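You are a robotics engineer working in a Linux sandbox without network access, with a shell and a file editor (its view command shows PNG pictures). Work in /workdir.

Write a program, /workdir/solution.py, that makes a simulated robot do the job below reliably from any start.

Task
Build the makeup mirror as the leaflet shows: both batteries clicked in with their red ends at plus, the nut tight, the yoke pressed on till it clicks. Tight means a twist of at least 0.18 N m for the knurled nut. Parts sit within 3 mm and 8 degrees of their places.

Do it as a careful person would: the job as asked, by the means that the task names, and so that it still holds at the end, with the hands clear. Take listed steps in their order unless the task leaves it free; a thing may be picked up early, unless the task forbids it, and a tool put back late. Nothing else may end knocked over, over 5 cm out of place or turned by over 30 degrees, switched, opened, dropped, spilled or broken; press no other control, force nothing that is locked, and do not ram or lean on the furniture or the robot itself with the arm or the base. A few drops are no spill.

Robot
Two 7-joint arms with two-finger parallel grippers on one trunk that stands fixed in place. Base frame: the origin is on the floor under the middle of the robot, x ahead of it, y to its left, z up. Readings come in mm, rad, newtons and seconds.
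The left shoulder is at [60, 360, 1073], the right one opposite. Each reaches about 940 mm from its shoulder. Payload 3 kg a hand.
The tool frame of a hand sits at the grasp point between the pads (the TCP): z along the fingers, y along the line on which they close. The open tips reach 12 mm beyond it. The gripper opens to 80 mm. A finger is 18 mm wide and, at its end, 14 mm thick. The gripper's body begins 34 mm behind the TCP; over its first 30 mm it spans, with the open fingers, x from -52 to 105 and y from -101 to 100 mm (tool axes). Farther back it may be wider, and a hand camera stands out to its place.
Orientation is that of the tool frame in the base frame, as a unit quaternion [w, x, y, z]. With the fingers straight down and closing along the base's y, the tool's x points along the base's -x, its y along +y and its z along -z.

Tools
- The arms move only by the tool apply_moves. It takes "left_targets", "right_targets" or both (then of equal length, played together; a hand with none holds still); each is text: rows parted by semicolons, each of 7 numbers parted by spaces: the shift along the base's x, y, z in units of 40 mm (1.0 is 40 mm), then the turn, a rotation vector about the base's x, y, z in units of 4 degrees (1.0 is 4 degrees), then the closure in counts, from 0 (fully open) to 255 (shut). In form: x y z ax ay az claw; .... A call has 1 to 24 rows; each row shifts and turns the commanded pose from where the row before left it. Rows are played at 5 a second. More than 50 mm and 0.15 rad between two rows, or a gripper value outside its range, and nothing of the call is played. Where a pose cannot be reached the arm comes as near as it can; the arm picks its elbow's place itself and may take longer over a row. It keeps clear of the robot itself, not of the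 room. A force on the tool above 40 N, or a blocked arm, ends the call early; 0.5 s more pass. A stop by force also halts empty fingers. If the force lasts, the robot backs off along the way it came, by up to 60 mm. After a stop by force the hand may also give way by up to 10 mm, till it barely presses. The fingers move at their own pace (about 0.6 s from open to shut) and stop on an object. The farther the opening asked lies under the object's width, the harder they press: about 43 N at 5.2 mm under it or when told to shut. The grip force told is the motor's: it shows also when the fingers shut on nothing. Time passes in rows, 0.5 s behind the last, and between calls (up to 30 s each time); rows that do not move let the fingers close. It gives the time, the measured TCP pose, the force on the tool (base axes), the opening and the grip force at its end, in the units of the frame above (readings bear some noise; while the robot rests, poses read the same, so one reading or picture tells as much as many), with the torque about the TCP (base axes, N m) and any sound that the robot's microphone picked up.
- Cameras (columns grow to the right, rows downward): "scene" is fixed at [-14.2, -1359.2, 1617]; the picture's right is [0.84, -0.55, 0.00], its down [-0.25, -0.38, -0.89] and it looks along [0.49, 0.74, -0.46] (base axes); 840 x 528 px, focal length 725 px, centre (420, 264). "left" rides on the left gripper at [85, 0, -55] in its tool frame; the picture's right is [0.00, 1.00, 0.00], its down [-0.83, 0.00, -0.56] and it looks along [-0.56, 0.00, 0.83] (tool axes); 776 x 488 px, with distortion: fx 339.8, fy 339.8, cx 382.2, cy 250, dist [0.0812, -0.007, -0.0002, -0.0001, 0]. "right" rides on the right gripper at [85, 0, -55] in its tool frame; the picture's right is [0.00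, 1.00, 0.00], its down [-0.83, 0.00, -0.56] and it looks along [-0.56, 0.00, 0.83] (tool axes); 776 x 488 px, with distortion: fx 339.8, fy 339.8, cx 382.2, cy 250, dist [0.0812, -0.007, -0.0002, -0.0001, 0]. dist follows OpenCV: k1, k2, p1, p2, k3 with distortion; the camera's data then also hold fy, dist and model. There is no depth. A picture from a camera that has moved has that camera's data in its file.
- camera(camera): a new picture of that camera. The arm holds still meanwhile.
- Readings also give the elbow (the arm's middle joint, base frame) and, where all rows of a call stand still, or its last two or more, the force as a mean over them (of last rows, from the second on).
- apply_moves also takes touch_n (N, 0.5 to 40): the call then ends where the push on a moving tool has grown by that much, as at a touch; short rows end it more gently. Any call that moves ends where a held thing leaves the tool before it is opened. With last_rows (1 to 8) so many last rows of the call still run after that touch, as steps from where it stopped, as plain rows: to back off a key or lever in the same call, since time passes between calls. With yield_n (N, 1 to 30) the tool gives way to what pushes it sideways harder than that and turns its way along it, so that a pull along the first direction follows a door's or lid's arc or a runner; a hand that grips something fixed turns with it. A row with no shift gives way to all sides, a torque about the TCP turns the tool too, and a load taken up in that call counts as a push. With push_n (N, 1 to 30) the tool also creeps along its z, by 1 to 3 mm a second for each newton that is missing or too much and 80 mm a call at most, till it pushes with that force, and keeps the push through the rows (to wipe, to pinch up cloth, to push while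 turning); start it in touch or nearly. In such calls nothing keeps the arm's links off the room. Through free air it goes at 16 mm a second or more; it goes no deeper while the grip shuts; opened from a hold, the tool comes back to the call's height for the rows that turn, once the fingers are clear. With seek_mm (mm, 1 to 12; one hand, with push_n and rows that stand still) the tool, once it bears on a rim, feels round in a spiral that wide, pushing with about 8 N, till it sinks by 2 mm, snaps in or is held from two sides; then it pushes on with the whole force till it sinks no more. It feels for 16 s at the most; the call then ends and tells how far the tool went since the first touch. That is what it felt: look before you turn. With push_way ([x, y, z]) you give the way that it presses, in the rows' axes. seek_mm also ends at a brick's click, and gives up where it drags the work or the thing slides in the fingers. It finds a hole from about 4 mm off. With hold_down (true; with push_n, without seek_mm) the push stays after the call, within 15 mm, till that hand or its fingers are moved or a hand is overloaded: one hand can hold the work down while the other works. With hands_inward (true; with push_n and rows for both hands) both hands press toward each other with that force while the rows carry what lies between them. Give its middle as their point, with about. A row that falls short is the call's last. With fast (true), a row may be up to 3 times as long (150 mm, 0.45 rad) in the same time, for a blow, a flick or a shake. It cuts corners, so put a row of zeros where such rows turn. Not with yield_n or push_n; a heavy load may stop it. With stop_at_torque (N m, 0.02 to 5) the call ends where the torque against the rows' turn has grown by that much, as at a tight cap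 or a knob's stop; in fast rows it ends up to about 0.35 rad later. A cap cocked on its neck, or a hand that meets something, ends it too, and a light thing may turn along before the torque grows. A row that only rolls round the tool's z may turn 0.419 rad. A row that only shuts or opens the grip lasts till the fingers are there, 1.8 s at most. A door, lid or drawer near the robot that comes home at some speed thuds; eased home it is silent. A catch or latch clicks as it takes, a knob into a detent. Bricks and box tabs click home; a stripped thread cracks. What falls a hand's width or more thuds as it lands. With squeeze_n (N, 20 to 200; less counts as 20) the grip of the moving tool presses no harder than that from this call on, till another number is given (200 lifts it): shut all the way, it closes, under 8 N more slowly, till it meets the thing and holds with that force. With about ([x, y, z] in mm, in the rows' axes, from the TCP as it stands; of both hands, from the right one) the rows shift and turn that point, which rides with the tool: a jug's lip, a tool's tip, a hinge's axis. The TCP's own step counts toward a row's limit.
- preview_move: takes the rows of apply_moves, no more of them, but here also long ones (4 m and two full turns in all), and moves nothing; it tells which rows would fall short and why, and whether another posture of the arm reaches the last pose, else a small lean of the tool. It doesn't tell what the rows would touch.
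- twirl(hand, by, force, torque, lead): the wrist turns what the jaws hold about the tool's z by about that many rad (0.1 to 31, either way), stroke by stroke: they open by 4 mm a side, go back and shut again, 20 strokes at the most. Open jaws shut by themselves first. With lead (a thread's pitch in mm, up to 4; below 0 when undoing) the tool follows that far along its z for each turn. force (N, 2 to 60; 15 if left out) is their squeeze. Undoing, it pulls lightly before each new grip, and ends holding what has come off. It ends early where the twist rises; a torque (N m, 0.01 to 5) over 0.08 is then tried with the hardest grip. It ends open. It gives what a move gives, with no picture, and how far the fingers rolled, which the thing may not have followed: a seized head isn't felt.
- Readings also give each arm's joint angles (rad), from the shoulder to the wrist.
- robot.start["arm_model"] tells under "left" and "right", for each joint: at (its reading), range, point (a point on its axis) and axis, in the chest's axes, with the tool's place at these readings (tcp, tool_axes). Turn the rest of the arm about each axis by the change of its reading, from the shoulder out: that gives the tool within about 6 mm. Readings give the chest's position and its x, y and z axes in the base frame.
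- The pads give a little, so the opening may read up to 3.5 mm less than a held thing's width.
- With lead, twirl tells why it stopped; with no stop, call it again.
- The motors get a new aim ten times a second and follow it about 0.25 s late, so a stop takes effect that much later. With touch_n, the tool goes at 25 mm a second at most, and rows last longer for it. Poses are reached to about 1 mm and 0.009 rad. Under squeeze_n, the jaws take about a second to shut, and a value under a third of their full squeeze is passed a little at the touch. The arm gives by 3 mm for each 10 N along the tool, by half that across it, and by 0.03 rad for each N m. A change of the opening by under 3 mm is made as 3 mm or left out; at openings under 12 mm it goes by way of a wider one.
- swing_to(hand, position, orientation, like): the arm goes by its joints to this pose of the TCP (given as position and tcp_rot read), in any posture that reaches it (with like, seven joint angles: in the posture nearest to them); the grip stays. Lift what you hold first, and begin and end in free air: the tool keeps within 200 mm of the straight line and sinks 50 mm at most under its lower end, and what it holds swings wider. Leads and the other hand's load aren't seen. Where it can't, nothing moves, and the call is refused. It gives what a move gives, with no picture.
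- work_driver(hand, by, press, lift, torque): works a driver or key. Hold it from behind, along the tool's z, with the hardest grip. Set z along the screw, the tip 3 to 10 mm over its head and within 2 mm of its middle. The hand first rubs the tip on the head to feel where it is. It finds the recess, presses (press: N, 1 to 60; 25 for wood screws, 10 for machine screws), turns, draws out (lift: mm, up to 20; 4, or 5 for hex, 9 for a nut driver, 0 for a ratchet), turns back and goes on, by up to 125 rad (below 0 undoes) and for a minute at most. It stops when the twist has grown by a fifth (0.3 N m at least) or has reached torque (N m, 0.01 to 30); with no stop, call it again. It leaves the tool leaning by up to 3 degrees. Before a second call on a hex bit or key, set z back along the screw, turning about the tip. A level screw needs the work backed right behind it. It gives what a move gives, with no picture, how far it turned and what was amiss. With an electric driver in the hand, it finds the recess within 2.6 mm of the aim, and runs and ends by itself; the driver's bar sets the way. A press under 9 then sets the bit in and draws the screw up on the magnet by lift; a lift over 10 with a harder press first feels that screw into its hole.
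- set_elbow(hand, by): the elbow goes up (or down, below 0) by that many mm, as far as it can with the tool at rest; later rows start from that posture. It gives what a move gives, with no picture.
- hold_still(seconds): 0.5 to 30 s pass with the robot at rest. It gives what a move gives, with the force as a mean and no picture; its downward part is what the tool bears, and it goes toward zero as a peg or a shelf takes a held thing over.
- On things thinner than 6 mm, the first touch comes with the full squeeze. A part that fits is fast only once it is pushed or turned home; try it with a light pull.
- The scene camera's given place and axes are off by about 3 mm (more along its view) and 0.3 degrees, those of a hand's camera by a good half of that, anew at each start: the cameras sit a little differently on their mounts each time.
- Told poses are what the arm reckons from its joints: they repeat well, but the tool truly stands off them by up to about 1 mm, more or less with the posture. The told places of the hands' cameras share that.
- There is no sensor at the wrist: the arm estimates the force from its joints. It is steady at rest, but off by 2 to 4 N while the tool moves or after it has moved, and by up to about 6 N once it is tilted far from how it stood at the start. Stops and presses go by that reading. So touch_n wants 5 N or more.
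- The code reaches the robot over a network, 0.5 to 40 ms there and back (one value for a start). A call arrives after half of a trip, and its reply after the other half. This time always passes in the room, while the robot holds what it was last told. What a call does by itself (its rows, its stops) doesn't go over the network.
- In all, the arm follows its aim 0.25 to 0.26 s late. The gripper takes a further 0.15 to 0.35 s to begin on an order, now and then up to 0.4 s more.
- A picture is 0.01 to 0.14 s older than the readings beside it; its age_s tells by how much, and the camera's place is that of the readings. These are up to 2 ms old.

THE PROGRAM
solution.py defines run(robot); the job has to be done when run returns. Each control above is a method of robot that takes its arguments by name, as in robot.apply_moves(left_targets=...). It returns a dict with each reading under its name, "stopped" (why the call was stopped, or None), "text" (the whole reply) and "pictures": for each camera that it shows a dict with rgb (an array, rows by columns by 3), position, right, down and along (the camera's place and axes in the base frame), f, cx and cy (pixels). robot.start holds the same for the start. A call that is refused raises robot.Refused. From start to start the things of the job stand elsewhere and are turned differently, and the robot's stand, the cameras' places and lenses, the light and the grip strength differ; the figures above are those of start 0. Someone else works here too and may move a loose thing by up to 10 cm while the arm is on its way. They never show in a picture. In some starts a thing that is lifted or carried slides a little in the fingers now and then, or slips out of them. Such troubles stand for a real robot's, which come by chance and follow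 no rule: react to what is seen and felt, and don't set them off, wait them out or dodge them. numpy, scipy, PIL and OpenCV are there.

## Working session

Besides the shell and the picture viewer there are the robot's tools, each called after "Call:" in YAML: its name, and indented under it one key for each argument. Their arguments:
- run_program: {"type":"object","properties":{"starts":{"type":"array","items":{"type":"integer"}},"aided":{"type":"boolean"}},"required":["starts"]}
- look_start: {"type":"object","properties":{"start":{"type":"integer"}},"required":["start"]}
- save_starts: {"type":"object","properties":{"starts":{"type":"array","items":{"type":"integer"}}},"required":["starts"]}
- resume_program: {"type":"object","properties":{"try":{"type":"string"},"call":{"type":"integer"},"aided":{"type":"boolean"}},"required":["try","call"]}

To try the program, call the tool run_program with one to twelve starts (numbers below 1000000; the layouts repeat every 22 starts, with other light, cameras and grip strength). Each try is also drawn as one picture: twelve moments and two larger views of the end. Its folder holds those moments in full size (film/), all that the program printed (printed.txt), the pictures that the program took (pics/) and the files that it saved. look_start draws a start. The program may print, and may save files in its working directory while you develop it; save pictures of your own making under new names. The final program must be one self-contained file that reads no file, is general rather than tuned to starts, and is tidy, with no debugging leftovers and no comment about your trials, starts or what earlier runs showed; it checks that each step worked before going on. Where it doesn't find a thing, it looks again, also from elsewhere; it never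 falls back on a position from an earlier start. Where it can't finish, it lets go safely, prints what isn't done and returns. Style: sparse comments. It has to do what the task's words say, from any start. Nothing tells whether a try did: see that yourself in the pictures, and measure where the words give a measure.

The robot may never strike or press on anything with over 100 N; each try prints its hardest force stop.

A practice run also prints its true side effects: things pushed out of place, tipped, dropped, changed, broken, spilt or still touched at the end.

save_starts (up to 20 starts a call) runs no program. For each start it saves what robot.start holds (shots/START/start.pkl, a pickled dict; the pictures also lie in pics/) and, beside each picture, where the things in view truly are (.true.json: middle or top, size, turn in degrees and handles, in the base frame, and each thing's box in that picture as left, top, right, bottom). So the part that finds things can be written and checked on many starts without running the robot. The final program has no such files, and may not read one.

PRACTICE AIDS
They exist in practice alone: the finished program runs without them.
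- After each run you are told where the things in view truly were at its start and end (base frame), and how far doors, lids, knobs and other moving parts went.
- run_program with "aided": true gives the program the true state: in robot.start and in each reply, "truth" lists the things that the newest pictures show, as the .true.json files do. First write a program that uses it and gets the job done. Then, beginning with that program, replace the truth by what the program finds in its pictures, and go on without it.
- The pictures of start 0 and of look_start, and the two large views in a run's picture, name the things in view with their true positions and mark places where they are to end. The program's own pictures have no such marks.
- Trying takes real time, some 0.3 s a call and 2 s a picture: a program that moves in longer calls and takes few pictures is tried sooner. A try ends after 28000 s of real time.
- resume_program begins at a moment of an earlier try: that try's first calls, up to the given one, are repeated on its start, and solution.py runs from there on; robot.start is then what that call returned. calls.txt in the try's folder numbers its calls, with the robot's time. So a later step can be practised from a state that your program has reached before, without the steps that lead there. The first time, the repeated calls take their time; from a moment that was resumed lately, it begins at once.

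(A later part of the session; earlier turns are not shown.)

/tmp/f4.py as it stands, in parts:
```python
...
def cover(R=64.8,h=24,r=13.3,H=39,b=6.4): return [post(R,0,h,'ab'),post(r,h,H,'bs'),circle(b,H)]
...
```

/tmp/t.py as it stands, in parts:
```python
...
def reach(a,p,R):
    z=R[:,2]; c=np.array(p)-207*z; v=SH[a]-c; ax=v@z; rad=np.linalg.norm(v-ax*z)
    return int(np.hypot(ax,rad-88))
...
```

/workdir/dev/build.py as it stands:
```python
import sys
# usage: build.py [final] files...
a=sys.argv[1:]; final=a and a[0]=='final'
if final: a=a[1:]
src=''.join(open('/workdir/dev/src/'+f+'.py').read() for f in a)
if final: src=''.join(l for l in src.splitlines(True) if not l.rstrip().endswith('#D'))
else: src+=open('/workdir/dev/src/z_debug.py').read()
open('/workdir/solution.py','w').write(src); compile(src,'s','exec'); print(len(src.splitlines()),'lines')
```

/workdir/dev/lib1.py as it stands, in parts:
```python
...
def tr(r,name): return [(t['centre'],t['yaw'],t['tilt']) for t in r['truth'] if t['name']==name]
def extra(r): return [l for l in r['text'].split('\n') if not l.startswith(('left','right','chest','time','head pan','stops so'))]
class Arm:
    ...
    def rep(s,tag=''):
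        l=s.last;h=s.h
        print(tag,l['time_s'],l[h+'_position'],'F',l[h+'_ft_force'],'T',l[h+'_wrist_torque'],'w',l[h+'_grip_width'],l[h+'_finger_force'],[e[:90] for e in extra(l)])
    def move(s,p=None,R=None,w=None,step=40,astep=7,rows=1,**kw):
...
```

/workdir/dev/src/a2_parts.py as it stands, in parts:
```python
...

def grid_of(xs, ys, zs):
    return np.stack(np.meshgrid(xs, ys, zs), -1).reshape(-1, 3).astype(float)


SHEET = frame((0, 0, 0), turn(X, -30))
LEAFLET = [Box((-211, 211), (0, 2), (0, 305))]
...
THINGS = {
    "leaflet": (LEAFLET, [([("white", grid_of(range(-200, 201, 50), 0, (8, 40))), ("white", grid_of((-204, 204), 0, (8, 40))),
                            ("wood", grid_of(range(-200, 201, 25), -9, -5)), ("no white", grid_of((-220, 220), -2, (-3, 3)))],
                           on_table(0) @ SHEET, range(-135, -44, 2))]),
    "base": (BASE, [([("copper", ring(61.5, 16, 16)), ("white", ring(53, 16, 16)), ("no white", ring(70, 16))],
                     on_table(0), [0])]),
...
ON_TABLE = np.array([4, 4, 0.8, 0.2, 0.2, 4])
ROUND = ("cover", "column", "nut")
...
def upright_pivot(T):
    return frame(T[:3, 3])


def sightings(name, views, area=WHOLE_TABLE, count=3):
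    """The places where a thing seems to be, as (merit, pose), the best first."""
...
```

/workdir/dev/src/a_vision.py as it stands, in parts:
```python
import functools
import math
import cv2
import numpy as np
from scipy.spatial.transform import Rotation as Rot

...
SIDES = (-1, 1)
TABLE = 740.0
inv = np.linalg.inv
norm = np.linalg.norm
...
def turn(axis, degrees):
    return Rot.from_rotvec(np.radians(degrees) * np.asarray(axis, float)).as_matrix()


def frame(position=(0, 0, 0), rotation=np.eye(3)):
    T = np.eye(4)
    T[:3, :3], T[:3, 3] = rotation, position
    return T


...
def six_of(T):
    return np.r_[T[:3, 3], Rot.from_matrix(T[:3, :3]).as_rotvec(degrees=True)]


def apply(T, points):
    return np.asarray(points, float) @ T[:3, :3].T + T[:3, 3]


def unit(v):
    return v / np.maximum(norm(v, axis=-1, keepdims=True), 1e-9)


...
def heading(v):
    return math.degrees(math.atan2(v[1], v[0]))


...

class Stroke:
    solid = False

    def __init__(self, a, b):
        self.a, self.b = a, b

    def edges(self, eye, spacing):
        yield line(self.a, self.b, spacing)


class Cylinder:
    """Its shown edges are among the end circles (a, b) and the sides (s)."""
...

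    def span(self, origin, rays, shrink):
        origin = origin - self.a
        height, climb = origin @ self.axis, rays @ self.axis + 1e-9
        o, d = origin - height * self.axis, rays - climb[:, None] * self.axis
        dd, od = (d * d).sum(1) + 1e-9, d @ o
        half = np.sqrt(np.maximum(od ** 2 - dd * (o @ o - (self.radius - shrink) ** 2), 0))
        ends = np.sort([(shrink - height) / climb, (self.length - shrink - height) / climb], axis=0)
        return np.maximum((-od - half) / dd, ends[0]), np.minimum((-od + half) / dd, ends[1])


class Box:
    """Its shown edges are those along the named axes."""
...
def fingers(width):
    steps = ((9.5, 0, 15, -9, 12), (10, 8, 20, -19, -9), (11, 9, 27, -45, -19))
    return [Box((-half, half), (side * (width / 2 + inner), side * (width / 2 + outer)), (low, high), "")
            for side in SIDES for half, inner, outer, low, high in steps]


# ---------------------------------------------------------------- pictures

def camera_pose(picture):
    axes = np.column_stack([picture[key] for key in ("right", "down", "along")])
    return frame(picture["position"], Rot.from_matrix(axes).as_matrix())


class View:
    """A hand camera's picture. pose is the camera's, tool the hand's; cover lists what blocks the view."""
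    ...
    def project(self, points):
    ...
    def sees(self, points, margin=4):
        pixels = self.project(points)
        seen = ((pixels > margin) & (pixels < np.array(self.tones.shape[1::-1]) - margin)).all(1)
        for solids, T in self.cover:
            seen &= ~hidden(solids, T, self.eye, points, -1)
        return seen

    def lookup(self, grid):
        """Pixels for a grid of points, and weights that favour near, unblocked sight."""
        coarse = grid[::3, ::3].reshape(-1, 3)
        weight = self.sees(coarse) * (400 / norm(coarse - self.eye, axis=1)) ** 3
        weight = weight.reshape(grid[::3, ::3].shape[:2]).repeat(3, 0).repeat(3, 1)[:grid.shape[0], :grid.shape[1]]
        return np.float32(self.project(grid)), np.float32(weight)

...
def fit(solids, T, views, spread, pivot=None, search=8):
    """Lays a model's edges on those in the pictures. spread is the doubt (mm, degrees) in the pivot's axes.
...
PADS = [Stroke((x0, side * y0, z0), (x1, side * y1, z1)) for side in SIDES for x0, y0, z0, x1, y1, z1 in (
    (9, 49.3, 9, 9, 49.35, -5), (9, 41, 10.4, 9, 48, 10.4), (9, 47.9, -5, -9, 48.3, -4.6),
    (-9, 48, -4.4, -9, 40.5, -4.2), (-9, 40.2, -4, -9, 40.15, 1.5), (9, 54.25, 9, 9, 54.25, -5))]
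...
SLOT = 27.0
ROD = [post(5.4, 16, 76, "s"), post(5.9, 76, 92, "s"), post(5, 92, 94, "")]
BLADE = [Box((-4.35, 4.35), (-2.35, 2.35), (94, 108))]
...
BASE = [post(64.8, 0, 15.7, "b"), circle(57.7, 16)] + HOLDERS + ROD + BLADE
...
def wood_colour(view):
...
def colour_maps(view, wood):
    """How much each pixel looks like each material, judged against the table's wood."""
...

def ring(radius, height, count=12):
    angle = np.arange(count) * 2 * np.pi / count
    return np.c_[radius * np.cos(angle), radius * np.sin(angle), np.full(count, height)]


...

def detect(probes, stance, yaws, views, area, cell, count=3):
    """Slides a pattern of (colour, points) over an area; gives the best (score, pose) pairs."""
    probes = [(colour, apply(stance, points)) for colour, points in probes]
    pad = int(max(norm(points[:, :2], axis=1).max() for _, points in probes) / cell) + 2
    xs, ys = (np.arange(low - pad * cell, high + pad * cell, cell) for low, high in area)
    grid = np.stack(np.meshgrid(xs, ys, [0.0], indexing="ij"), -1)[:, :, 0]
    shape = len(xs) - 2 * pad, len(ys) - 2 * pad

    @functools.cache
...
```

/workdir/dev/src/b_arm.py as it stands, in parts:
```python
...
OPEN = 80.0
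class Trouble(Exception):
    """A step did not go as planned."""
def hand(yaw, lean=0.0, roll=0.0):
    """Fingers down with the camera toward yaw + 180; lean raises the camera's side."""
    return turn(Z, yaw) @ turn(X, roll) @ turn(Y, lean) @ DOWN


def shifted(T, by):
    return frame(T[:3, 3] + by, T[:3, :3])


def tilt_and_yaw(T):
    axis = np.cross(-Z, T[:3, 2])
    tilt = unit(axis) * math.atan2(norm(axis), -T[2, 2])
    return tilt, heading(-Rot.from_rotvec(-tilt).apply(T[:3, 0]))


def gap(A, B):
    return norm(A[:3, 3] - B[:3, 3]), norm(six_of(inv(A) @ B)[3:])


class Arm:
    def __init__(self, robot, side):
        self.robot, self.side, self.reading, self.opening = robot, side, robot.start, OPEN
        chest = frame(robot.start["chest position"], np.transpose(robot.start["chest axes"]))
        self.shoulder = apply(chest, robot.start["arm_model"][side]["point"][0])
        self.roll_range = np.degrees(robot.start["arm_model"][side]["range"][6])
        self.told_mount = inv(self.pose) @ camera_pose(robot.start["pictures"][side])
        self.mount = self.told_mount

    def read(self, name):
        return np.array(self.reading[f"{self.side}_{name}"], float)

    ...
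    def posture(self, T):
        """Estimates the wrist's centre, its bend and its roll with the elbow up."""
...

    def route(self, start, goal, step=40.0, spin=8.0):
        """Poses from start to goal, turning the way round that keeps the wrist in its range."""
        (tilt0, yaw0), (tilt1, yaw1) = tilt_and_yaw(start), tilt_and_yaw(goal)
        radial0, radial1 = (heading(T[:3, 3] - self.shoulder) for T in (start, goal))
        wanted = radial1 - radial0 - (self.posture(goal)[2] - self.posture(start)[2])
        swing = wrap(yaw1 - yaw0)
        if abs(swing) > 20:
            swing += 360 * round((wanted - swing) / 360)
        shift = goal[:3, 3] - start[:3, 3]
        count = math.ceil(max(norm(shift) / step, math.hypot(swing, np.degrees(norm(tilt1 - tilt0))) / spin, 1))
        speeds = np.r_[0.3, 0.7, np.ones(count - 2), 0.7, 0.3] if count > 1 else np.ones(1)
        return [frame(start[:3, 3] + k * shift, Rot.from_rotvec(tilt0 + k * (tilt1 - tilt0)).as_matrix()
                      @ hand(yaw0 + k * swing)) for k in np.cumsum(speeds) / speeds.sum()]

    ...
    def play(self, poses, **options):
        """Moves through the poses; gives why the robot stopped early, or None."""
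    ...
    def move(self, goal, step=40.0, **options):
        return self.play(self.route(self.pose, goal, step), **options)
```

```bash
cd /workdir
python3 - <<'E'
s=open('/workdir/dev/src/a_vision.py').read()
s=s.replace('''    def span(self, origin, rays, shrink):
        origin = origin - self.a
''','''    def skin(self, spacing):
        e1 = unit(np.cross(self.axis, (0.6, 0.7, 0.3)))
        spokes = np.concatenate([ring(r, 0, max(6, round(2 * np.pi * r / spacing)))
                                 for r in np.arange(self.radius, 0, -2 * spacing)])
        spokes = spokes[:, :2] @ [e1, np.cross(self.axis, e1)]
        return np.concatenate([spokes + middle for middle in np.linspace(self.a, self.b, 2 + int(self.length / spacing))])

    def span(self, origin, rays, shrink):
        origin = origin - self.a
''')
s=s.replace('''    def span(self, origin, rays, shrink):
        t = np.sort''','''    def skin(self, spacing):
        return grid_of(*[np.linspace(low, high, 2 + int((high - low) / spacing)) for low, high in self.limits])

    def span(self, origin, rays, shrink):
        t = np.sort''')
a=s.index('def ring('); b=s.index('def detect(')
helpers=s[a:b]; s=s[:a]+s[b:]
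helpers+='''def grid_of(xs, ys, zs):
    return np.stack(np.meshgrid(xs, ys, zs), -1).reshape(-1, 3).astype(float)


'''
s=s.replace('class Stroke:',helpers+'class Stroke:')
open('/workdir/dev/src/a_vision.py','w').write(s)
s=open('/workdir/dev/src/a2_parts.py').read()
a=s.index('def grid_of'); b=s.index('SHEET =')
s=s[:a]+s[b:]
open('/workdir/dev/src/a2_parts.py','w').write(s)
s=open('/workdir/dev/src/b_arm.py').read()
s=s.replace('''        self.roll_range = np.degrees(robot.start["arm_model"][side]["range"][6])
''','''        model = robot.start["arm_model"][side]
        self.roll_range = np.sort(np.degrees(model["range"][6]) * np.dot(model["axis"][6], model["tool_axes"][2]))
''')
s=s.replace('''    def route(self''','''    def slack(self, T):
        """How far a pose lies inside the arm's reach; below 0 it is out of reach."""
        wrist, bend, roll = self.posture(T)
        return min(712 - norm(wrist - self.shoulder), 2 * (bend - 8),
                   3 * (roll - self.roll_range[0] - 5), 3 * (self.roll_range[1] - roll - 5))

    def route(self''')
s+='''
    def go(self, goal, step=40.0, within=None, **options):
        """A move through free air."""
        for _ in range(3):
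            stopped = self.move(goal, step, **options)
            if stopped:
                raise Trouble(stopped)
            distance, angle = gap(self.pose, goal)
            if distance < (within or 3) and angle < (within or 2):
                return
        if distance > 4 or angle > 3:
            raise Trouble("a pose was out of reach")

    def lower(self, depth, force=8, step=4.0):
        """Goes straight down till it touches something; tells whether it did."""
        return bool(self.move(shifted(self.pose, -depth * Z), step, touch_n=force))

    def press(self, force, rows=10):
        """Presses straight down; tells whether something clicked."""
        self.play([self.pose] * rows, push_n=force, push_way=[0, 0, -1])
        return self.heard_click()

    def heard_click(self):
        return any(text.startswith("heard") and ("snap" in text or "click" in text)
                   for text in self.reading["text"].splitlines())

    def jaws(self, opening):
        self.opening = opening
        self.play([self.pose] * 2)
        return self.width

    def view_of(self, picture):
        tool = camera_pose(picture) @ inv(self.told_mount)
        return View(picture, tool @ self.mount, tool, [(fingers(self.width), tool)])

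    def look(self):
        view = self.view_of(self.robot.camera(camera=self.side)["pictures"][self.side])
        note_view(view, self)  #D
        return view

    def calibrate(self, picture):
        """Corrects the camera's mount by where the open fingers show in a picture."""
        camera = camera_pose(picture)
        tool = camera @ inv(self.told_mount)
        seen, share = fit(PADS, tool, [View(picture, camera, tool)], np.array([1.5, 1.5, 2.5, 0.15, 0.15, 0.15]), camera, 30)
        log('calib', self.side, f2(six_of(inv(tool) @ seen)), '%.2f' % share)  #D
        if share > 0.65:
            self.mount = inv(seen) @ camera
        return share > 0.65
'''
open('/workdir/dev/src/b_arm.py','w').write(s)
E
cat > dev/src/c_job.py <<'E'


# ---------------------------------------------------------------- room to move

HAND = [Box((-20.5, 20.5), (-101, 101), (-60, -34)), Box((-28, 28), (-101, 101), (-105, -60)),
        Box((-52, -20), (-17, 17), (-82, -45)), Box((78, 112), (-18, 18), (-82, -50)),
        Box((20, 55), (-9, 9), (-100, -80)), Box((55, 85), (-9, 9), (-92, -70)), Box((-48, 48), (-48, 48), (-260, -105))]
RESTS = {"battery": [Box((-45, 45), (-40, 40), (-15, -7))], "yoke": [Box((-40, 40), (-40, 40), (-12, 0))],
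         "head": [Box((-85, 85), (-40, 40), (-73, -61))] + [Box((60 * s, 77 * s), (-9, 9), (-61, 6)) for s in SIDES]}


def skin(solids, spacing=6):
    return np.concatenate([solid.skin(spacing) for solid in solids if solid.solid])


SKINS = {name: skin(solids, 14 if name == "leaflet" else 6) for name, (solids, _) in THINGS.items()}


def distance_to(boxes, points):
    limits = np.array([box.limits for box in boxes])
    beyond = np.maximum(limits[:, None, :, 0] - points, points - limits[:, None, :, 1])
    return (norm(np.maximum(beyond, 0), axis=2) + np.minimum(beyond.max(2), 0)).min(initial=100)


def stand(x, y, z, rotation=np.eye(3)):
    return frame((x, y, z), rotation)


def spins(axis, angles):
    return [frame(rotation=turn(axis, angle)) for angle in angles]


def grip_at(height, lean, ahead=0.0, yaw=0.0, roll=0.0):
    rotation = hand(yaw, lean, roll)
    return frame(height * Z + ahead * rotation[:, 2], rotation)


@dataclass
class Part:
    width: float
    opening: float
    seat: float
    grips: list
    turns: list
    doubt: tuple = (2.5, 0.5, 2.5, 1.5, 6, 1.5)


ANY_YAW = spins(Z, range(0, 360, 15))
HALF_TURN = spins(Z, (0, 180))
PARTS = {
    "battery": Part(49.5, 66, 27, [(abs(lean) / 10, grip_at(0, lean, -8.5, 90)) for lean in range(-20, 41, 10)], HALF_TURN),
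    "cover": Part(26.6, 56, 16, [(abs(lean - 42) / 3, shifted(grip_at(43.5, lean), 1.3 * X)) for lean in (42, 47)], ANY_YAW),
    "column": Part(21.1, 50, 55, [(abs(lean) / 10, grip_at(27, lean)) for lean in (0, -15, 15, 30)], ANY_YAW),
    "nut": Part(30.7, 60, 80, [(lean / 10, grip_at(14 + lean / 15, lean)) for lean in (0, 15, 30)], ANY_YAW),
    "yoke": Part(20.9, 44, 94, [(0, grip_at(17, 0, yaw=yaw)) for yaw in (-17, 17)], HALF_TURN, (2.5, 0.5, 2.5, 2, 5, 6)),
    "head": Part(16.0, 50, 177, [(abs(lean) / 10, grip_at(49, lean)) for lean in range(-40, 61, 10)], HALF_TURN),
}


class Job:
    def __init__(self, robot):
        self.robot = robot
        self.left, self.right = Arm(robot, "left"), Arm(robot, "right")
        self.loose, self.rests, self.fitted, self.held = {}, {}, [], None
        self.wall = 480.0

    @property
    def base(self):
        return self.loose["base"]

    def obstacles(self, without=None):
        things = [(key.split()[0], T) for key, T in self.loose.items() if key != without]
        things += [(name, self.base @ T) for name, T in self.fitted]
        return np.concatenate([apply(T, SKINS[name]) for name, T in things]
                              + [apply(T, skin(RESTS[name], 10)) for name, T in self.rests.items()])

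    def room(self, arm, T, width, points, gripped=np.zeros((0, 3))):
        """The least gap between the hand and the points, the table or the wall; the fingers may touch gripped."""
        local = apply(inv(T), points[norm(points - apply(T, (0, 0, -80)), axis=1) < 220])
        wrist = arm.posture(T)[0]
        corners = apply(T, np.concatenate([grid_of(*box.limits) for box in HAND]))
        return min(distance_to(HAND + fingers(width), local), distance_to(HAND, apply(inv(T), gripped)),
                   norm(points - wrist, axis=1).min() - 80, corners[:, 2].min() - TABLE, wrist[2] - TABLE - 80,
                   self.wall - corners[:, 1].max(), self.wall - wrist[1] - 130)

    def effort(self, arm, T, width, points, gripped=np.zeros((0, 3)), rise=70):
        """The cost of coming down to a pose; infinite where it is out of reach or in the way of something."""
        slack = min(arm.slack(T), arm.slack(shifted(T, rise * Z)))
        if slack < 0:
            return math.inf
        room = min(self.room(arm, shifted(T, up * Z), width, points, gripped) for up in (0, 12, 30, 55))
        return math.inf if room < 0 else 4 * math.exp(-slack / 15) + 8 * math.exp(-room / 4)

    def travel(self, arm, goal):
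        """Goes up, over everything on the table, and down to the goal."""
        points, start = self.obstacles(), arm.pose
        hang = 15.0
        if self.held:
            hang = max(hang, start[2, 3] - apply(start @ self.hold, SKINS[self.held])[:, 2].min())
        top = self.obstacles("leaflet")[:, 2].max() + hang + 25
        ways = []
        for higher, inward in ((0, 0), (50, 0), (30, 70), (80, 140)):
            ends = [shifted(T, max(0, top + higher - T[2, 3]) * Z) for T in (start, goal)]
            inner = [shifted(T, inward * unit((arm.shoulder - T[:3, 3]) * (1, 1, 0))) for T in ends if inward]
            stops = [start, ends[0], *inner, ends[1], goal]
            legs = [arm.route(a, b) for a, b in zip(stops, stops[1:]) if max(gap(a, b)) > 0.01]
            poses = sum(legs, [])
            aloft = [T for T in poses if T[2, 3] >= top - 1] or [goal]
            ways.append((min(min(self.room(arm, T, OPEN, points) - 15, arm.slack(T) + 12, 0) for T in aloft), poses))
            if ways[-1][0] == 0:
                break
        log('travel', [round(w[0]) for w in ways])  #D
        poses = max(ways, key=lambda way: way[0])[1]
        stopped = poses and arm.play(poses)
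        if stopped:
            raise Trouble(stopped)
        if max(gap(arm.pose, goal)) > 3:
            arm.go(goal)

    # ------------------------------------------------------------ looking

    def survey(self):
        views = []
        for arm in (self.left, self.right):
            picture = self.robot.start["pictures"][arm.side]
            calibrated = arm.calibrate(picture)
            views.append(arm.view_of(picture))
            for y in (150,) if arm is self.left else (-130, -460):
                arm.go(stand(570, y, 1030, hand(0, 12)))
                view = arm.look()
                calibrated = calibrated or arm.calibrate(view.picture)
                views.append(arm.view_of(view.picture))
            if arm is self.left:
                self.park(arm)
        for view in views:
            view.colours = colour_maps(view, wood_colour(view))
        for name in THINGS:
            found = [T for merit, T in sightings(name, views) if merit > 0.2]
            for key, T in zip(("battery 1", "battery 2") if name == "battery" else (name,), found):
                self.loose[key] = T
                note_pose('survey', key, T, self.robot)  #D
            if found and name in ("leaflet", "base", "head", "yoke"):
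                for view in views:
                    view.cover.append((THINGS[name][0], found[0]))
        for name in ("yoke", "head"):
            self.rests[name] = self.loose[name]
        self.rests["battery"] = frame((self.loose["battery 1"] + self.loose["battery 2"])[:3, 3] / 2, self.loose["battery 1"][:3, :3])
        self.wall = 560.0

    def park(self, arm):
        arm.go(stand(530, 150, 1380, hand(0)) if arm is self.left else stand(520, -420, 1100, hand(0)))

    def view_pose(self, arm, point, distance, yaw=None, lean=10):
        """A hand pose whose camera looks at the point."""
        yaw = heading(point - arm.shoulder) if yaw is None else yaw
        T = frame(rotation=hand(yaw, lean))
        return shifted(T, point - apply(T @ arm.mount, (0, -0.1 * distance, distance)))

    def measure(self, key, view, spread=ON_TABLE, search=14):
        """Refits a loose thing in a view; tells how far it was from its known place, or None if not seen."""
        before = self.loose[key]
        T, share = fit(THINGS[key.split()[0]][0], before, [view], spread, upright_pivot(before), search)
        note_pose('measure %.2f' % share, key, T, self.robot)  #D
        if share < 0.45:
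            return None
        self.loose[key] = T
        return norm(T[:3, 3] - before[:3, 3])

    def read_base(self):
        """Finds the base's exact place and which way its plus marks lie."""
        arm = self.right
        self.travel(arm, self.view_pose(arm, apply(self.base, 20 * Z), 250, lean=22))
        view = arm.look()
        view.colours = colour_maps(view, wood_colour(view))
        T = fit(BASE[:2], self.base, [view], ON_TABLE, search=14)[0]
        marks = grid_of((36, 38.7, 41.5), (-SLOT, SLOT), 16)
        options = spins(Z, range(0, 360, 2))
        redness = [view.sample("red", apply(T @ spin, marks)) for spin in options]
        log('redness %.2f' % max(redness))  #D
        self.loose["base"] = T @ options[np.argmax(redness)]
        if max(redness) < 0.3 or self.measure("base", view, search=5) is None:
            raise Trouble("the base was not seen")

    # ------------------------------------------------------------ handling

    def plan_grip(self, arm, key, targets):
        """The easiest hand pose on a loose part from which it can also be put at one of the targets."""
        name = key.split()[0]
        part, T, points = PARTS[name], self.loose[key], self.obstacles(key)
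        best = math.inf, None
        for cost, grip in part.grips:
            if name != "battery":
                cost += self.plan_place(arm, name, inv(grip), targets, points)[0]
            for spin in part.turns if cost < best[0] else ():
                pose = T @ spin @ grip
                total = cost + self.effort(arm, pose, part.opening, points, apply(T, SKINS[name]))
                total += abs(arm.posture(pose)[2] - arm.posture(arm.pose)[2]) / 400
                if name == "battery" and total < best[0]:
                    total += self.plan_place(arm, name, inv(pose) @ T, targets, points)[0]
                if total < best[0]:
                    best = total, pose
        log('plan', arm.side, key, '%.1f' % best[0], best[1] is not None and 'yaw %.0f tilt %.0f' % (tilt_and_yaw(best[1])[1], np.degrees(norm(tilt_and_yaw(best[1])[0]))))  #D
        return best[1]

    def plan_place(self, arm, name, hold, targets, points):
        """The cost, target and hand pose of the easiest way to put a held part at one of the targets."""
        options = []
        for target in targets:
            pose = target @ inv(hold)
            cost = self.effort(arm, pose, PARTS[name].width + 8, points)
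            options.append((cost + abs(arm.posture(pose)[2] - arm.posture(arm.pose)[2]) / 400, target, pose))
        return min(options, key=lambda option: option[0])

    def pick(self, arm, key, pose):
        name = key.split()[0]
        part = PARTS[name]
        arm.opening = OPEN
        self.travel(arm, shifted(pose, 70 * Z))
        for rise, limit in ((22, 15), (0, 3)):
            before = self.loose[key]
            moved = self.measure(key, arm.look())
            if moved is None or moved > limit:
                raise Trouble(f"the {name} is not where it was")
            change = self.loose[key] @ inv(before) if name not in ROUND else frame(self.loose[key][:3, 3] - before[:3, 3])
            spun = turn(Z, six_of(change)[5])
            pose = frame((*apply(change, pose[:3, 3])[:2], pose[2, 3]), spun @ pose[:3, :3])
            arm.opening = part.opening if rise == 0 else OPEN
            if rise == 0:
                arm.jaws(part.opening)
            arm.go(shifted(pose, rise * Z), step=20 if rise else 5, within=1.2, **({} if rise else dict(touch_n=10)))
        self.hold = inv(arm.pose) @ self.loose[key]
        if abs(arm.jaws(0) - part.width) > 2:
            arm.jaws(part.opening)
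            raise Trouble(f"the grip on the {name} failed")
        self.held = name
        del self.loose[key]
        arm.go(shifted(arm.pose, 30 * Z), step=10)

    def check_hold(self, arm, view):
        """Measures how the part lies in the fingers, and hides it in the view."""
        name = self.held
        if abs(arm.width - PARTS[name].width) > 2.5:
            raise Trouble(f"the {name} slipped out")
        T, share = fit(THINGS[name][0], view.tool @ self.hold, [view], np.array(PARTS[name].doubt), view.tool, 22)
        note_fit(name, view, view.tool @ self.hold, T, share)  #D
        log('hold', name, '%.2f' % share, f1(six_of(inv(view.tool) @ T @ inv(self.hold))))  #D
        if share > 0.35:
            self.hold = inv(view.tool) @ T
        view.cover.append((THINGS[name][0], view.tool @ self.hold))

    def stack(self):
        """The base with what is fitted on it, as far as it shows from above."""
        names = [name for name, _ in self.fitted]
        solids = BASE if "cover" not in names else BASE[:1] + ROD + BLADE
        return solids + [solid.raised(T[2, 3]) for name, T in self.fitted if name in ROUND for solid in THINGS[name][0]]

    def check_base(self, view, spread=(2, 2, 1, 0.2, 0.2, 1.5)):
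        T, share = fit(self.stack(), self.base, [view], np.array(spread), search=10)
        note_fit('stack', view, self.base, T, share, self.stack())  #D
        note_pose('stack %.2f' % share, 'base', T, self.robot)  #D
        if share < 0.4:
            raise Trouble("the base is not where it was")
        self.loose["base"] = T

    def align(self, arm, seats, above, aside=0.0):
        """Brings the held part exactly over one of its seats (given in the base's frame), that much above it."""
        name = self.held
        self.check_hold(arm, arm.look())
        cost, target, pose = self.plan_place(arm, name, self.hold, [self.base @ seat for seat in seats], self.obstacles())
        if cost == math.inf:
            raise Trouble(f"the {name} cannot be put on as it is held")
        seat = inv(self.base) @ target
        self.travel(arm, shifted(pose, (above + 25) * Z + aside * unit(pose[:3, 0] * (-1, -1, 0))))
        view = arm.look()
        self.check_hold(arm, view)
        self.check_base(view)
        pose = self.base @ seat @ inv(self.hold)
        for up in (25, 10, 0):
            arm.go(shifted(pose, (above + up) * Z), step=20)
        return seat, pose

    def release(self, arm, extra=10):
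        arm.jaws(min(OPEN, PARTS[self.held].width + extra))
        self.held = None

    def check_seat(self, arm, name, seat, view=None):
        """Looks whether a part sits at its seat; gives its height above it."""
        view = view or arm.look()
        self.check_base(view) if name == "battery" else None
        view.cover.append((ROD + BLADE, self.base))
        T, share = fit(THINGS[name][0], self.base @ seat, [view], np.array([1.5, 1.5, 3, 2, 2, 2]), search=12)
        note_fit(name, view, self.base @ seat, T, share)  #D
        log('seat', name, '%.2f' % share, f1(six_of(inv(self.base @ seat) @ T)))  #D
        self.fitted.append((name, seat))

    def fetch(self, key, seats):
        pose = self.plan_grip(self.right, key, [self.base @ seat for seat in seats])
        if pose is None:
            raise Trouble("no grip")
        self.pick(self.right, key, pose)

    # ------------------------------------------------------------ the steps

    def put_battery(self, key, side):
        arm = self.right
        slot = stand(0, side * SLOT, PARTS["battery"].seat)
        self.fetch(key, [slot @ shifted(spin, 5 * Z) for spin in spins(X, range(-60, 61, 5))])
        rolled = slot @ frame(5 * Z) @ grip_at(0, 10, -8.5, 90 * side) @ self.hold
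        seat, pose = self.align(arm, [frame(rolled[:3, 3] * (0, 0, 0) + (0, side * SLOT, 32), turn(X, six_of(rolled)[3]))], 12)
        arm.lower(16, 6, 2)
        self.release(arm, 8)
        over = self.base @ slot @ grip_at(0, 10, -19, 90 * side)
        arm.go(shifted(over, 10 * Z), step=10)
        arm.jaws(0)
        arm.lower(14, 6, 2)
        clicked = arm.press(28)
        log('click', clicked, 'height %.1f' % (arm.pose[2, 3] - over[2, 3]))  #D
        arm.go(shifted(arm.pose, 15 * Z))
        arm.opening = OPEN
        arm.go(shifted(arm.pose, 50 * Z))
        self.check_seat(arm, "battery", slot)

    def thread_on(self, name):
        """Lowers the cover, the column or the nut over the rod."""
        arm = self.right
        seat = PARTS[name].seat + (10 if name == "nut" else 0)
        seats = [shifted(spin, seat * Z) for spin in ANY_YAW]
        self.fetch(name, seats)
        above = 112 - seat - (24 if name == "cover" else 0)
        seat_pose, pose = self.align(arm, seats, above + (24 if name == "cover" else 0), 110 if name == "cover" else 0)
        if name == "cover":
            arm.go(shifted(pose, above * Z), step=8, touch_n=10)
        arm.lower(above + 3, 8, 3)
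        log('left to go %.1f' % (arm.pose[2, 3] - pose[2, 3]))  #D
        self.release(arm, 16)
        arm.go(shifted(arm.pose, (above + 12) * Z), step=20)
        arm.jaws(OPEN)
        self.check_seat(arm, name, stand(0, 0, seat))

    def screw_nut(self):
        arm = self.right
        radial = heading(self.base[:3, 3] - arm.shoulder)
        first, stroke = radial - arm.roll_range[0] - 20, 280
        turned = 0
        for _ in range(11):
            height = TABLE + 104 - min(10, 1.75 * turned / 360)
            arm.opening = 42
            grip = stand(*self.base[:2, 3], height, hand(first))
            arm.play(arm.route(arm.pose, frame(arm.pose[:3, 3], grip[:3, :3]), spin=8))
            arm.go(grip, within=1)
            arm.jaws(0)
            start = arm.pose
            poses = [frame(start[:3, 3] - 1.75 * a / 360 * Z, turn(Z, -a) @ start[:3, :3]) for a in np.arange(8, stroke + 1, 8)]
            stopped = arm.play(poses, stop_at_torque=0.25)
            turned += (tilt_and_yaw(start)[1] - tilt_and_yaw(arm.pose)[1]) % 360
            log('turned', turned)  #D
            if stopped:
                break
            arm.jaws(42)
        arm.jaws(42)
        self.fitted[-1] = "nut", stand(0, 0, PARTS["nut"].seat)
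E
python3 - <<'E'
s=open('/workdir/dev/src/a_vision.py').read()
s=s.replace("import math\n","import math\nfrom dataclasses import dataclass\n\n")
s=s.replace('''    def skin(self, spacing):
        e1''','''    def raised(self, height):
        return Cylinder(self.a + height * Z, self.b + height * Z, self.radius, self.shown, self.solid)

    def skin(self, spacing):
        e1''')
s=s.replace('''    def lookup(self''','''    def sample(self, colour, points):
        """The mean of a colour map over those of the points that are in sight."""
        seen = self.sees(points)
        if not seen.any():
            return 0.0
        return float(cv2.remap(self.colours[colour], np.float32(self.project(points[seen]))[None], None, cv2.INTER_LINEAR).mean())

    def lookup(self''')
open('/workdir/dev/src/a_vision.py','w').write(s)
E
cat > dev/src/z_debug.py <<'E'


import pickle, traceback, time as _time
def extra(r): return [l[:120] for l in r['text'].split('\n') if not l.startswith(('left','right','chest','time','head pan','stops so'))]
def f1(v): return '('+' '.join('%.1f'%x for x in np.ravel(v))+')'
def f2(v): return '('+' '.join('%.2f'%x for x in np.ravel(v))+')'
CALLS=[0]; FITS=[]; VIEWS=[]; STATES={}
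def log(*a):
    with open('log.txt','a') as f: print('[%d]'%CALLS[0],*a,file=f)
def log_move(arm,goal,n,options):
    e=arm.pose[:3,3]-goal[:3,3]
    log('  mv',arm.side[0],'t%.0f'%arm.reading['time_s'],n,f1(arm.pose[:3,3]),'y%.0f'%tilt_and_yaw(arm.pose)[1],'e',f1(e),'%.1f'%gap(arm.pose,goal)[1],'F',f1(arm.read('ft_force')),'Tz %.2f'%arm.read('wrist_torque')[2],'w%.1f'%arm.width,' '.join('%s=%s'%kv for kv in options.items()),extra(arm.reading) or '')
TN=dict(leaflet='mirror leaflet',base='mirror base',head='mirror head',yoke='yoke',cover='battery cover',battery='battery',nut='knurled nut',column='column')
MID=dict(base=54.5,cover=19.5,column=12.5,nut=6,yoke=45.5,head=0,battery=0,leaflet=0)
def note_pose(tag,key,T,robot):
    n=key.split()[0]; c=apply(T,MID[n]*Z); t=[t for t in robot.truth if t['name']==TN[n]]; s=''
    if t and n!='leaflet':
        t=min(t,key=lambda t:norm(c-t['centre'])); s='err '+f1(c-t['centre'])+('' if n in ROUND else ' yaw %.1f'%((heading(T[:,0])-t['yaw']+90)%180-90))
    log(tag,key,f1(T[:3,3]),'%.1f'%heading(T[:,0]),s)
def note_view(view,arm):
    view.call=CALLS[0]; VIEWS.append(dict(call=CALLS[0],side=arm.side,pose=view.pose,tool=view.tool,width=arm.width,at=view.picture['position'],truth=arm.robot.truth))
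    log('look',arm.side[0],'|'.join('%s %s y%d t%d'%(t['name'].split()[-1],f1(t['centre']).replace('.0',''),t['yaw'],t['tilt']) for t in arm.robot.truth if 'rest' not in t['name'] and 'leaf' not in t['name'] and norm(np.array(t['centre'])-view.tool[:3,3])<170))
def note_fit(name,view,T0,T,share,solids=None):
    FITS.append(dict(name=name,call=getattr(view,'call',0),T0=T0,T=T,share=share))
def dump():
    pickle.dump(dict(fits=FITS,views=VIEWS,states=STATES),open('dbg.pkl','wb'))
def save_state(job,tag):
    STATES[tag]=pickle.loads(pickle.dumps(dict(call=CALLS[0],job={k:v for k,v in job.__dict__.items() if k not in('robot','left','right','views')},arms={a.side:dict(told_mount=a.told_mount,mount=a.mount,opening=a.opening,shoulder=a.shoulder,roll_range=a.roll_range) for a in(job.left,job.right)})))
    log('=====',tag)
class Counting:
    def __init__(s,r): s._r=r; s.start=r.start; s.Refused=r.Refused; s.truth=r.start.get('truth',[])
    def __getattr__(s,n):
        f=getattr(s._r,n)
        def g(**k):
            CALLS[0]+=1; r=f(**k)
            if r.get('truth'): s.truth=r['truth']
            return r
        return g
E
cat > dev/src/x1.py <<'E'

def run(robot):
    robot=Counting(robot); job=Job(robot)
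    try:
        job.survey(); job.read_base(); save_state(job,'survey')
        job.put_battery('battery 1',1); job.put_battery('battery 2',-1); save_state(job,'batteries')
        for n in('cover','column','nut'): job.thread_on(n); save_state(job,n)
        job.screw_nut(); save_state(job,'screwed')
        job.right.go(shifted(job.right.pose,50*Z)); job.right.jaws(80); job.check_base(job.right.look()); save_state(job,'end')
    except Exception: log(traceback.format_exc()); print(traceback.format_exc()[-600:])
    dump()
E
python3 dev/build.py a_vision a2_parts b_arm c_job x1
```

```text
1039 lines
```

Call:
run_program:
  starts: [3]
  aided: true

```text
start 3: the program ran to its end; ended at 31 s after 9 calls; force stops 0; side effects: none; picture: runs/014_start3/film.png
truly, at the start (base frame, mm): mirror base middle [674.0, -212.0, 794.0], turned -101.0 degrees; battery cover middle [723.0, 16.0, 759.0], turned -101.0 degrees; column middle [566.0, -121.0, 752.0], turned 26.0 degrees; mirror head middle [774.0, -492.0, 813.0], turned -81.0 degrees; battery middle [552.0, -18.0, 755.0], turned -90.0 degrees; battery middle [596.0, -18.0, 755.0], turned 90.0 degrees; knurled nut middle [590.0, 173.0, 746.0], turned -120.0 degrees; yoke middle [596.0, -417.0, 797.0], turned -103.0 degrees; yoke rest middle [596.0, -417.0, 752.0], turned -103.0 degrees; mirror rest middle [774.0, -492.0, 779.0], turned -81.0 degrees; battery rest middle [574.0, -18.0, 746.0], turned -90.0 degrees
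truly, at the end (base frame, mm): mirror base middle [674.0, -212.0, 794.0], turned -101.0 degrees; battery cover middle [723.0, 16.0, 759.0], turned -101.0 degrees; column middle [566.0, -121.0, 752.0], turned 26.0 degrees; mirror head middle [774.0, -492.0, 813.0], turned -81.0 degrees; battery middle [552.0, -18.0, 755.0], turned -90.0 degrees; battery middle [596.0, -18.0, 755.0], turned 90.0 degrees; knurled nut middle [590.0, 173.0, 746.0], turned -120.0 degrees; yoke middle [596.0, -417.0, 797.0], turned -103.0 degrees; battery rest middle [574.0, -18.0, 746.0], turned -90.0 degrees; yoke rest middle [596.0, -417.0, 752.0], turned -103.0 degrees; mirror rest middle [774.0, -492.0, 779.0], turned -81.0 degrees
Traceback (most recent call last):
  File "solution.py", line 996, in run
    job.put_battery('battery 1',1); job.put_battery('battery 2',-1); save_state(job,'batteries')
    ~~~~~~~~~~~~~~~^^^^^^^^^^^^^^^
  File "solution.py", line 936, in put_battery
    self.fetch(key, [slot @ shifted(spin, 5 * Z) for spin in spins(X, range(-60, 61, 5))])
    ~~~~~~~~~~^^^^^^^^^^^^^^^^^^^^^^^^^^^^^^^^^^^^^^^^^^^^^^^^^^^^^^^^^^^^^^^^^^^^^^^^^^^^
  File "solution.py", line 928, in fetch
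    raise Trouble("no grip")
<run_path>.Trouble: no grip
```

```bash
cd /workdir; ls dev dev/src; wc -l dev/src/*; cat runs/014_start3/log.txt; cat runs/014_start3/printed.txt | tail -20
```

```text
dev:
build.py
geo.py
layouts.py
lib0.py
lib1.py
mont.py
refine.py
src
views.py
vis0.py
vis1.py

dev/src:
a2_parts.py
a_vision.py
b_arm.py
c_job.py
x1.py
z_debug.py
   59 dev/src/a2_parts.py
  412 dev/src/a_vision.py
  158 dev/src/b_arm.py
  361 dev/src/c_job.py
   11 dev/src/x1.py
   38 dev/src/z_debug.py
 1039 total
[0] calib left (-1.47 -0.97 2.77 -0.02 0.02 0.01) 0.94
[1]   mv l t2 5 (570.0 149.7 1030.1) y-0 e (0.0 -0.3 0.1) 0.2 F (-1.3 1.6 0.2) Tz 0.10 w80.1  
[2] look l 
[3]   mv l t4 11 (530.2 150.0 1380.4) y0 e (0.2 0.0 0.4) 0.1 F (1.6 0.1 -1.9) Tz -0.12 w80.1  
[3] calib right (3.72 -1.04 -1.44 0.17 0.01 -0.04) 0.91
[4]   mv r t6 8 (570.1 -129.4 1030.2) y-0 e (0.1 0.6 0.2) 0.1 F (1.4 -0.3 -0.8) Tz 0.03 w80.1  
[5] look r 
[6]   mv r t9 11 (569.7 -460.2 1030.2) y-0 e (-0.3 -0.2 0.2) 0.2 F (0.2 1.0 -0.5) Tz -0.13 w80.1  
[7] look r 
[7] survey leaflet (890.7 151.0 741.7) -95.3 
[7] survey base (674.0 -212.5 739.9) 5.1 err (-0.3 -0.5 0.4) yaw -73.9
[7] survey head (773.7 -492.5 812.3) 99.2 err (-0.3 -0.5 -0.7) yaw 0.2
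[7] survey yoke (596.1 -417.3 751.9) 77.0 err (0.2 -0.2 0.4) yaw 0.0
[7] survey cover (723.0 15.4 740.4) -0.4 err (-0.0 -0.7 0.9)
[7] survey battery 1 (596.4 -19.6 754.3) 89.5 err (0.4 -1.6 -0.7) yaw -0.5
[7] survey battery 2 (552.2 -18.4 754.3) -90.0 err (0.2 -0.4 -0.7) yaw -0.0
[7] survey nut (589.8 171.6 739.8) -0.0 err (-0.2 -1.4 -0.2)
[7] survey column (565.9 -121.9 739.3) -0.0 err (-0.1 -0.9 -0.2)
[7] travel [0]
[8]   mv r t31 10 (701.1 -206.1 929.2) y14 e (0.4 0.6 0.1) 0.2 F (0.3 -0.5 0.7) Tz -0.07 w80.1  
[9] look r base (674 -212 794) y-101 t0
[9] redness 0.65
[9] measure 0.85 base (673.8 -212.1 740.6) -100.9 err (-0.4 -0.2 1.1) yaw 0.1
[9] ===== survey
[9] plan right battery 1 inf False
[9] Traceback (most recent call last):
  File "solution.py", line 996, in run
    job.put_battery('battery 1',1); job.put_battery('battery 2',-1); save_state(job,'batteries')
    ~~~~~~~~~~~~~~~^^^^^^^^^^^^^^^
  File "solution.py", line 936, in put_battery
    self.fetch(key, [slot @ shifted(spin, 5 * Z) for spin in spins(X, range(-60, 61, 5))])
    ~~~~~~~~~~^^^^^^^^^^^^^^^^^^^^^^^^^^^^^^^^^^^^^^^^^^^^^^^^^^^^^^^^^^^^^^^^^^^^^^^^^^^^
  File "solution.py", line 928, in fetch
    raise Trouble("no grip")
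<run_path>.Trouble: no grip

Traceback (most recent call last):
  File "solution.py", line 996, in run
    job.put_battery('battery 1',1); job.put_battery('battery 2',-1); save_state(job,'batteries')
    ~~~~~~~~~~~~~~~^^^^^^^^^^^^^^^
  File "solution.py", line 936, in put_battery
    self.fetch(key, [slot @ shifted(spin, 5 * Z) for spin in spins(X, range(-60, 61, 5))])
    ~~~~~~~~~~^^^^^^^^^^^^^^^^^^^^^^^^^^^^^^^^^^^^^^^^^^^^^^^^^^^^^^^^^^^^^^^^^^^^^^^^^^^^
  File "solution.py", line 928, in fetch
    raise Trouble("no grip")
<run_path>.Trouble: no grip
```

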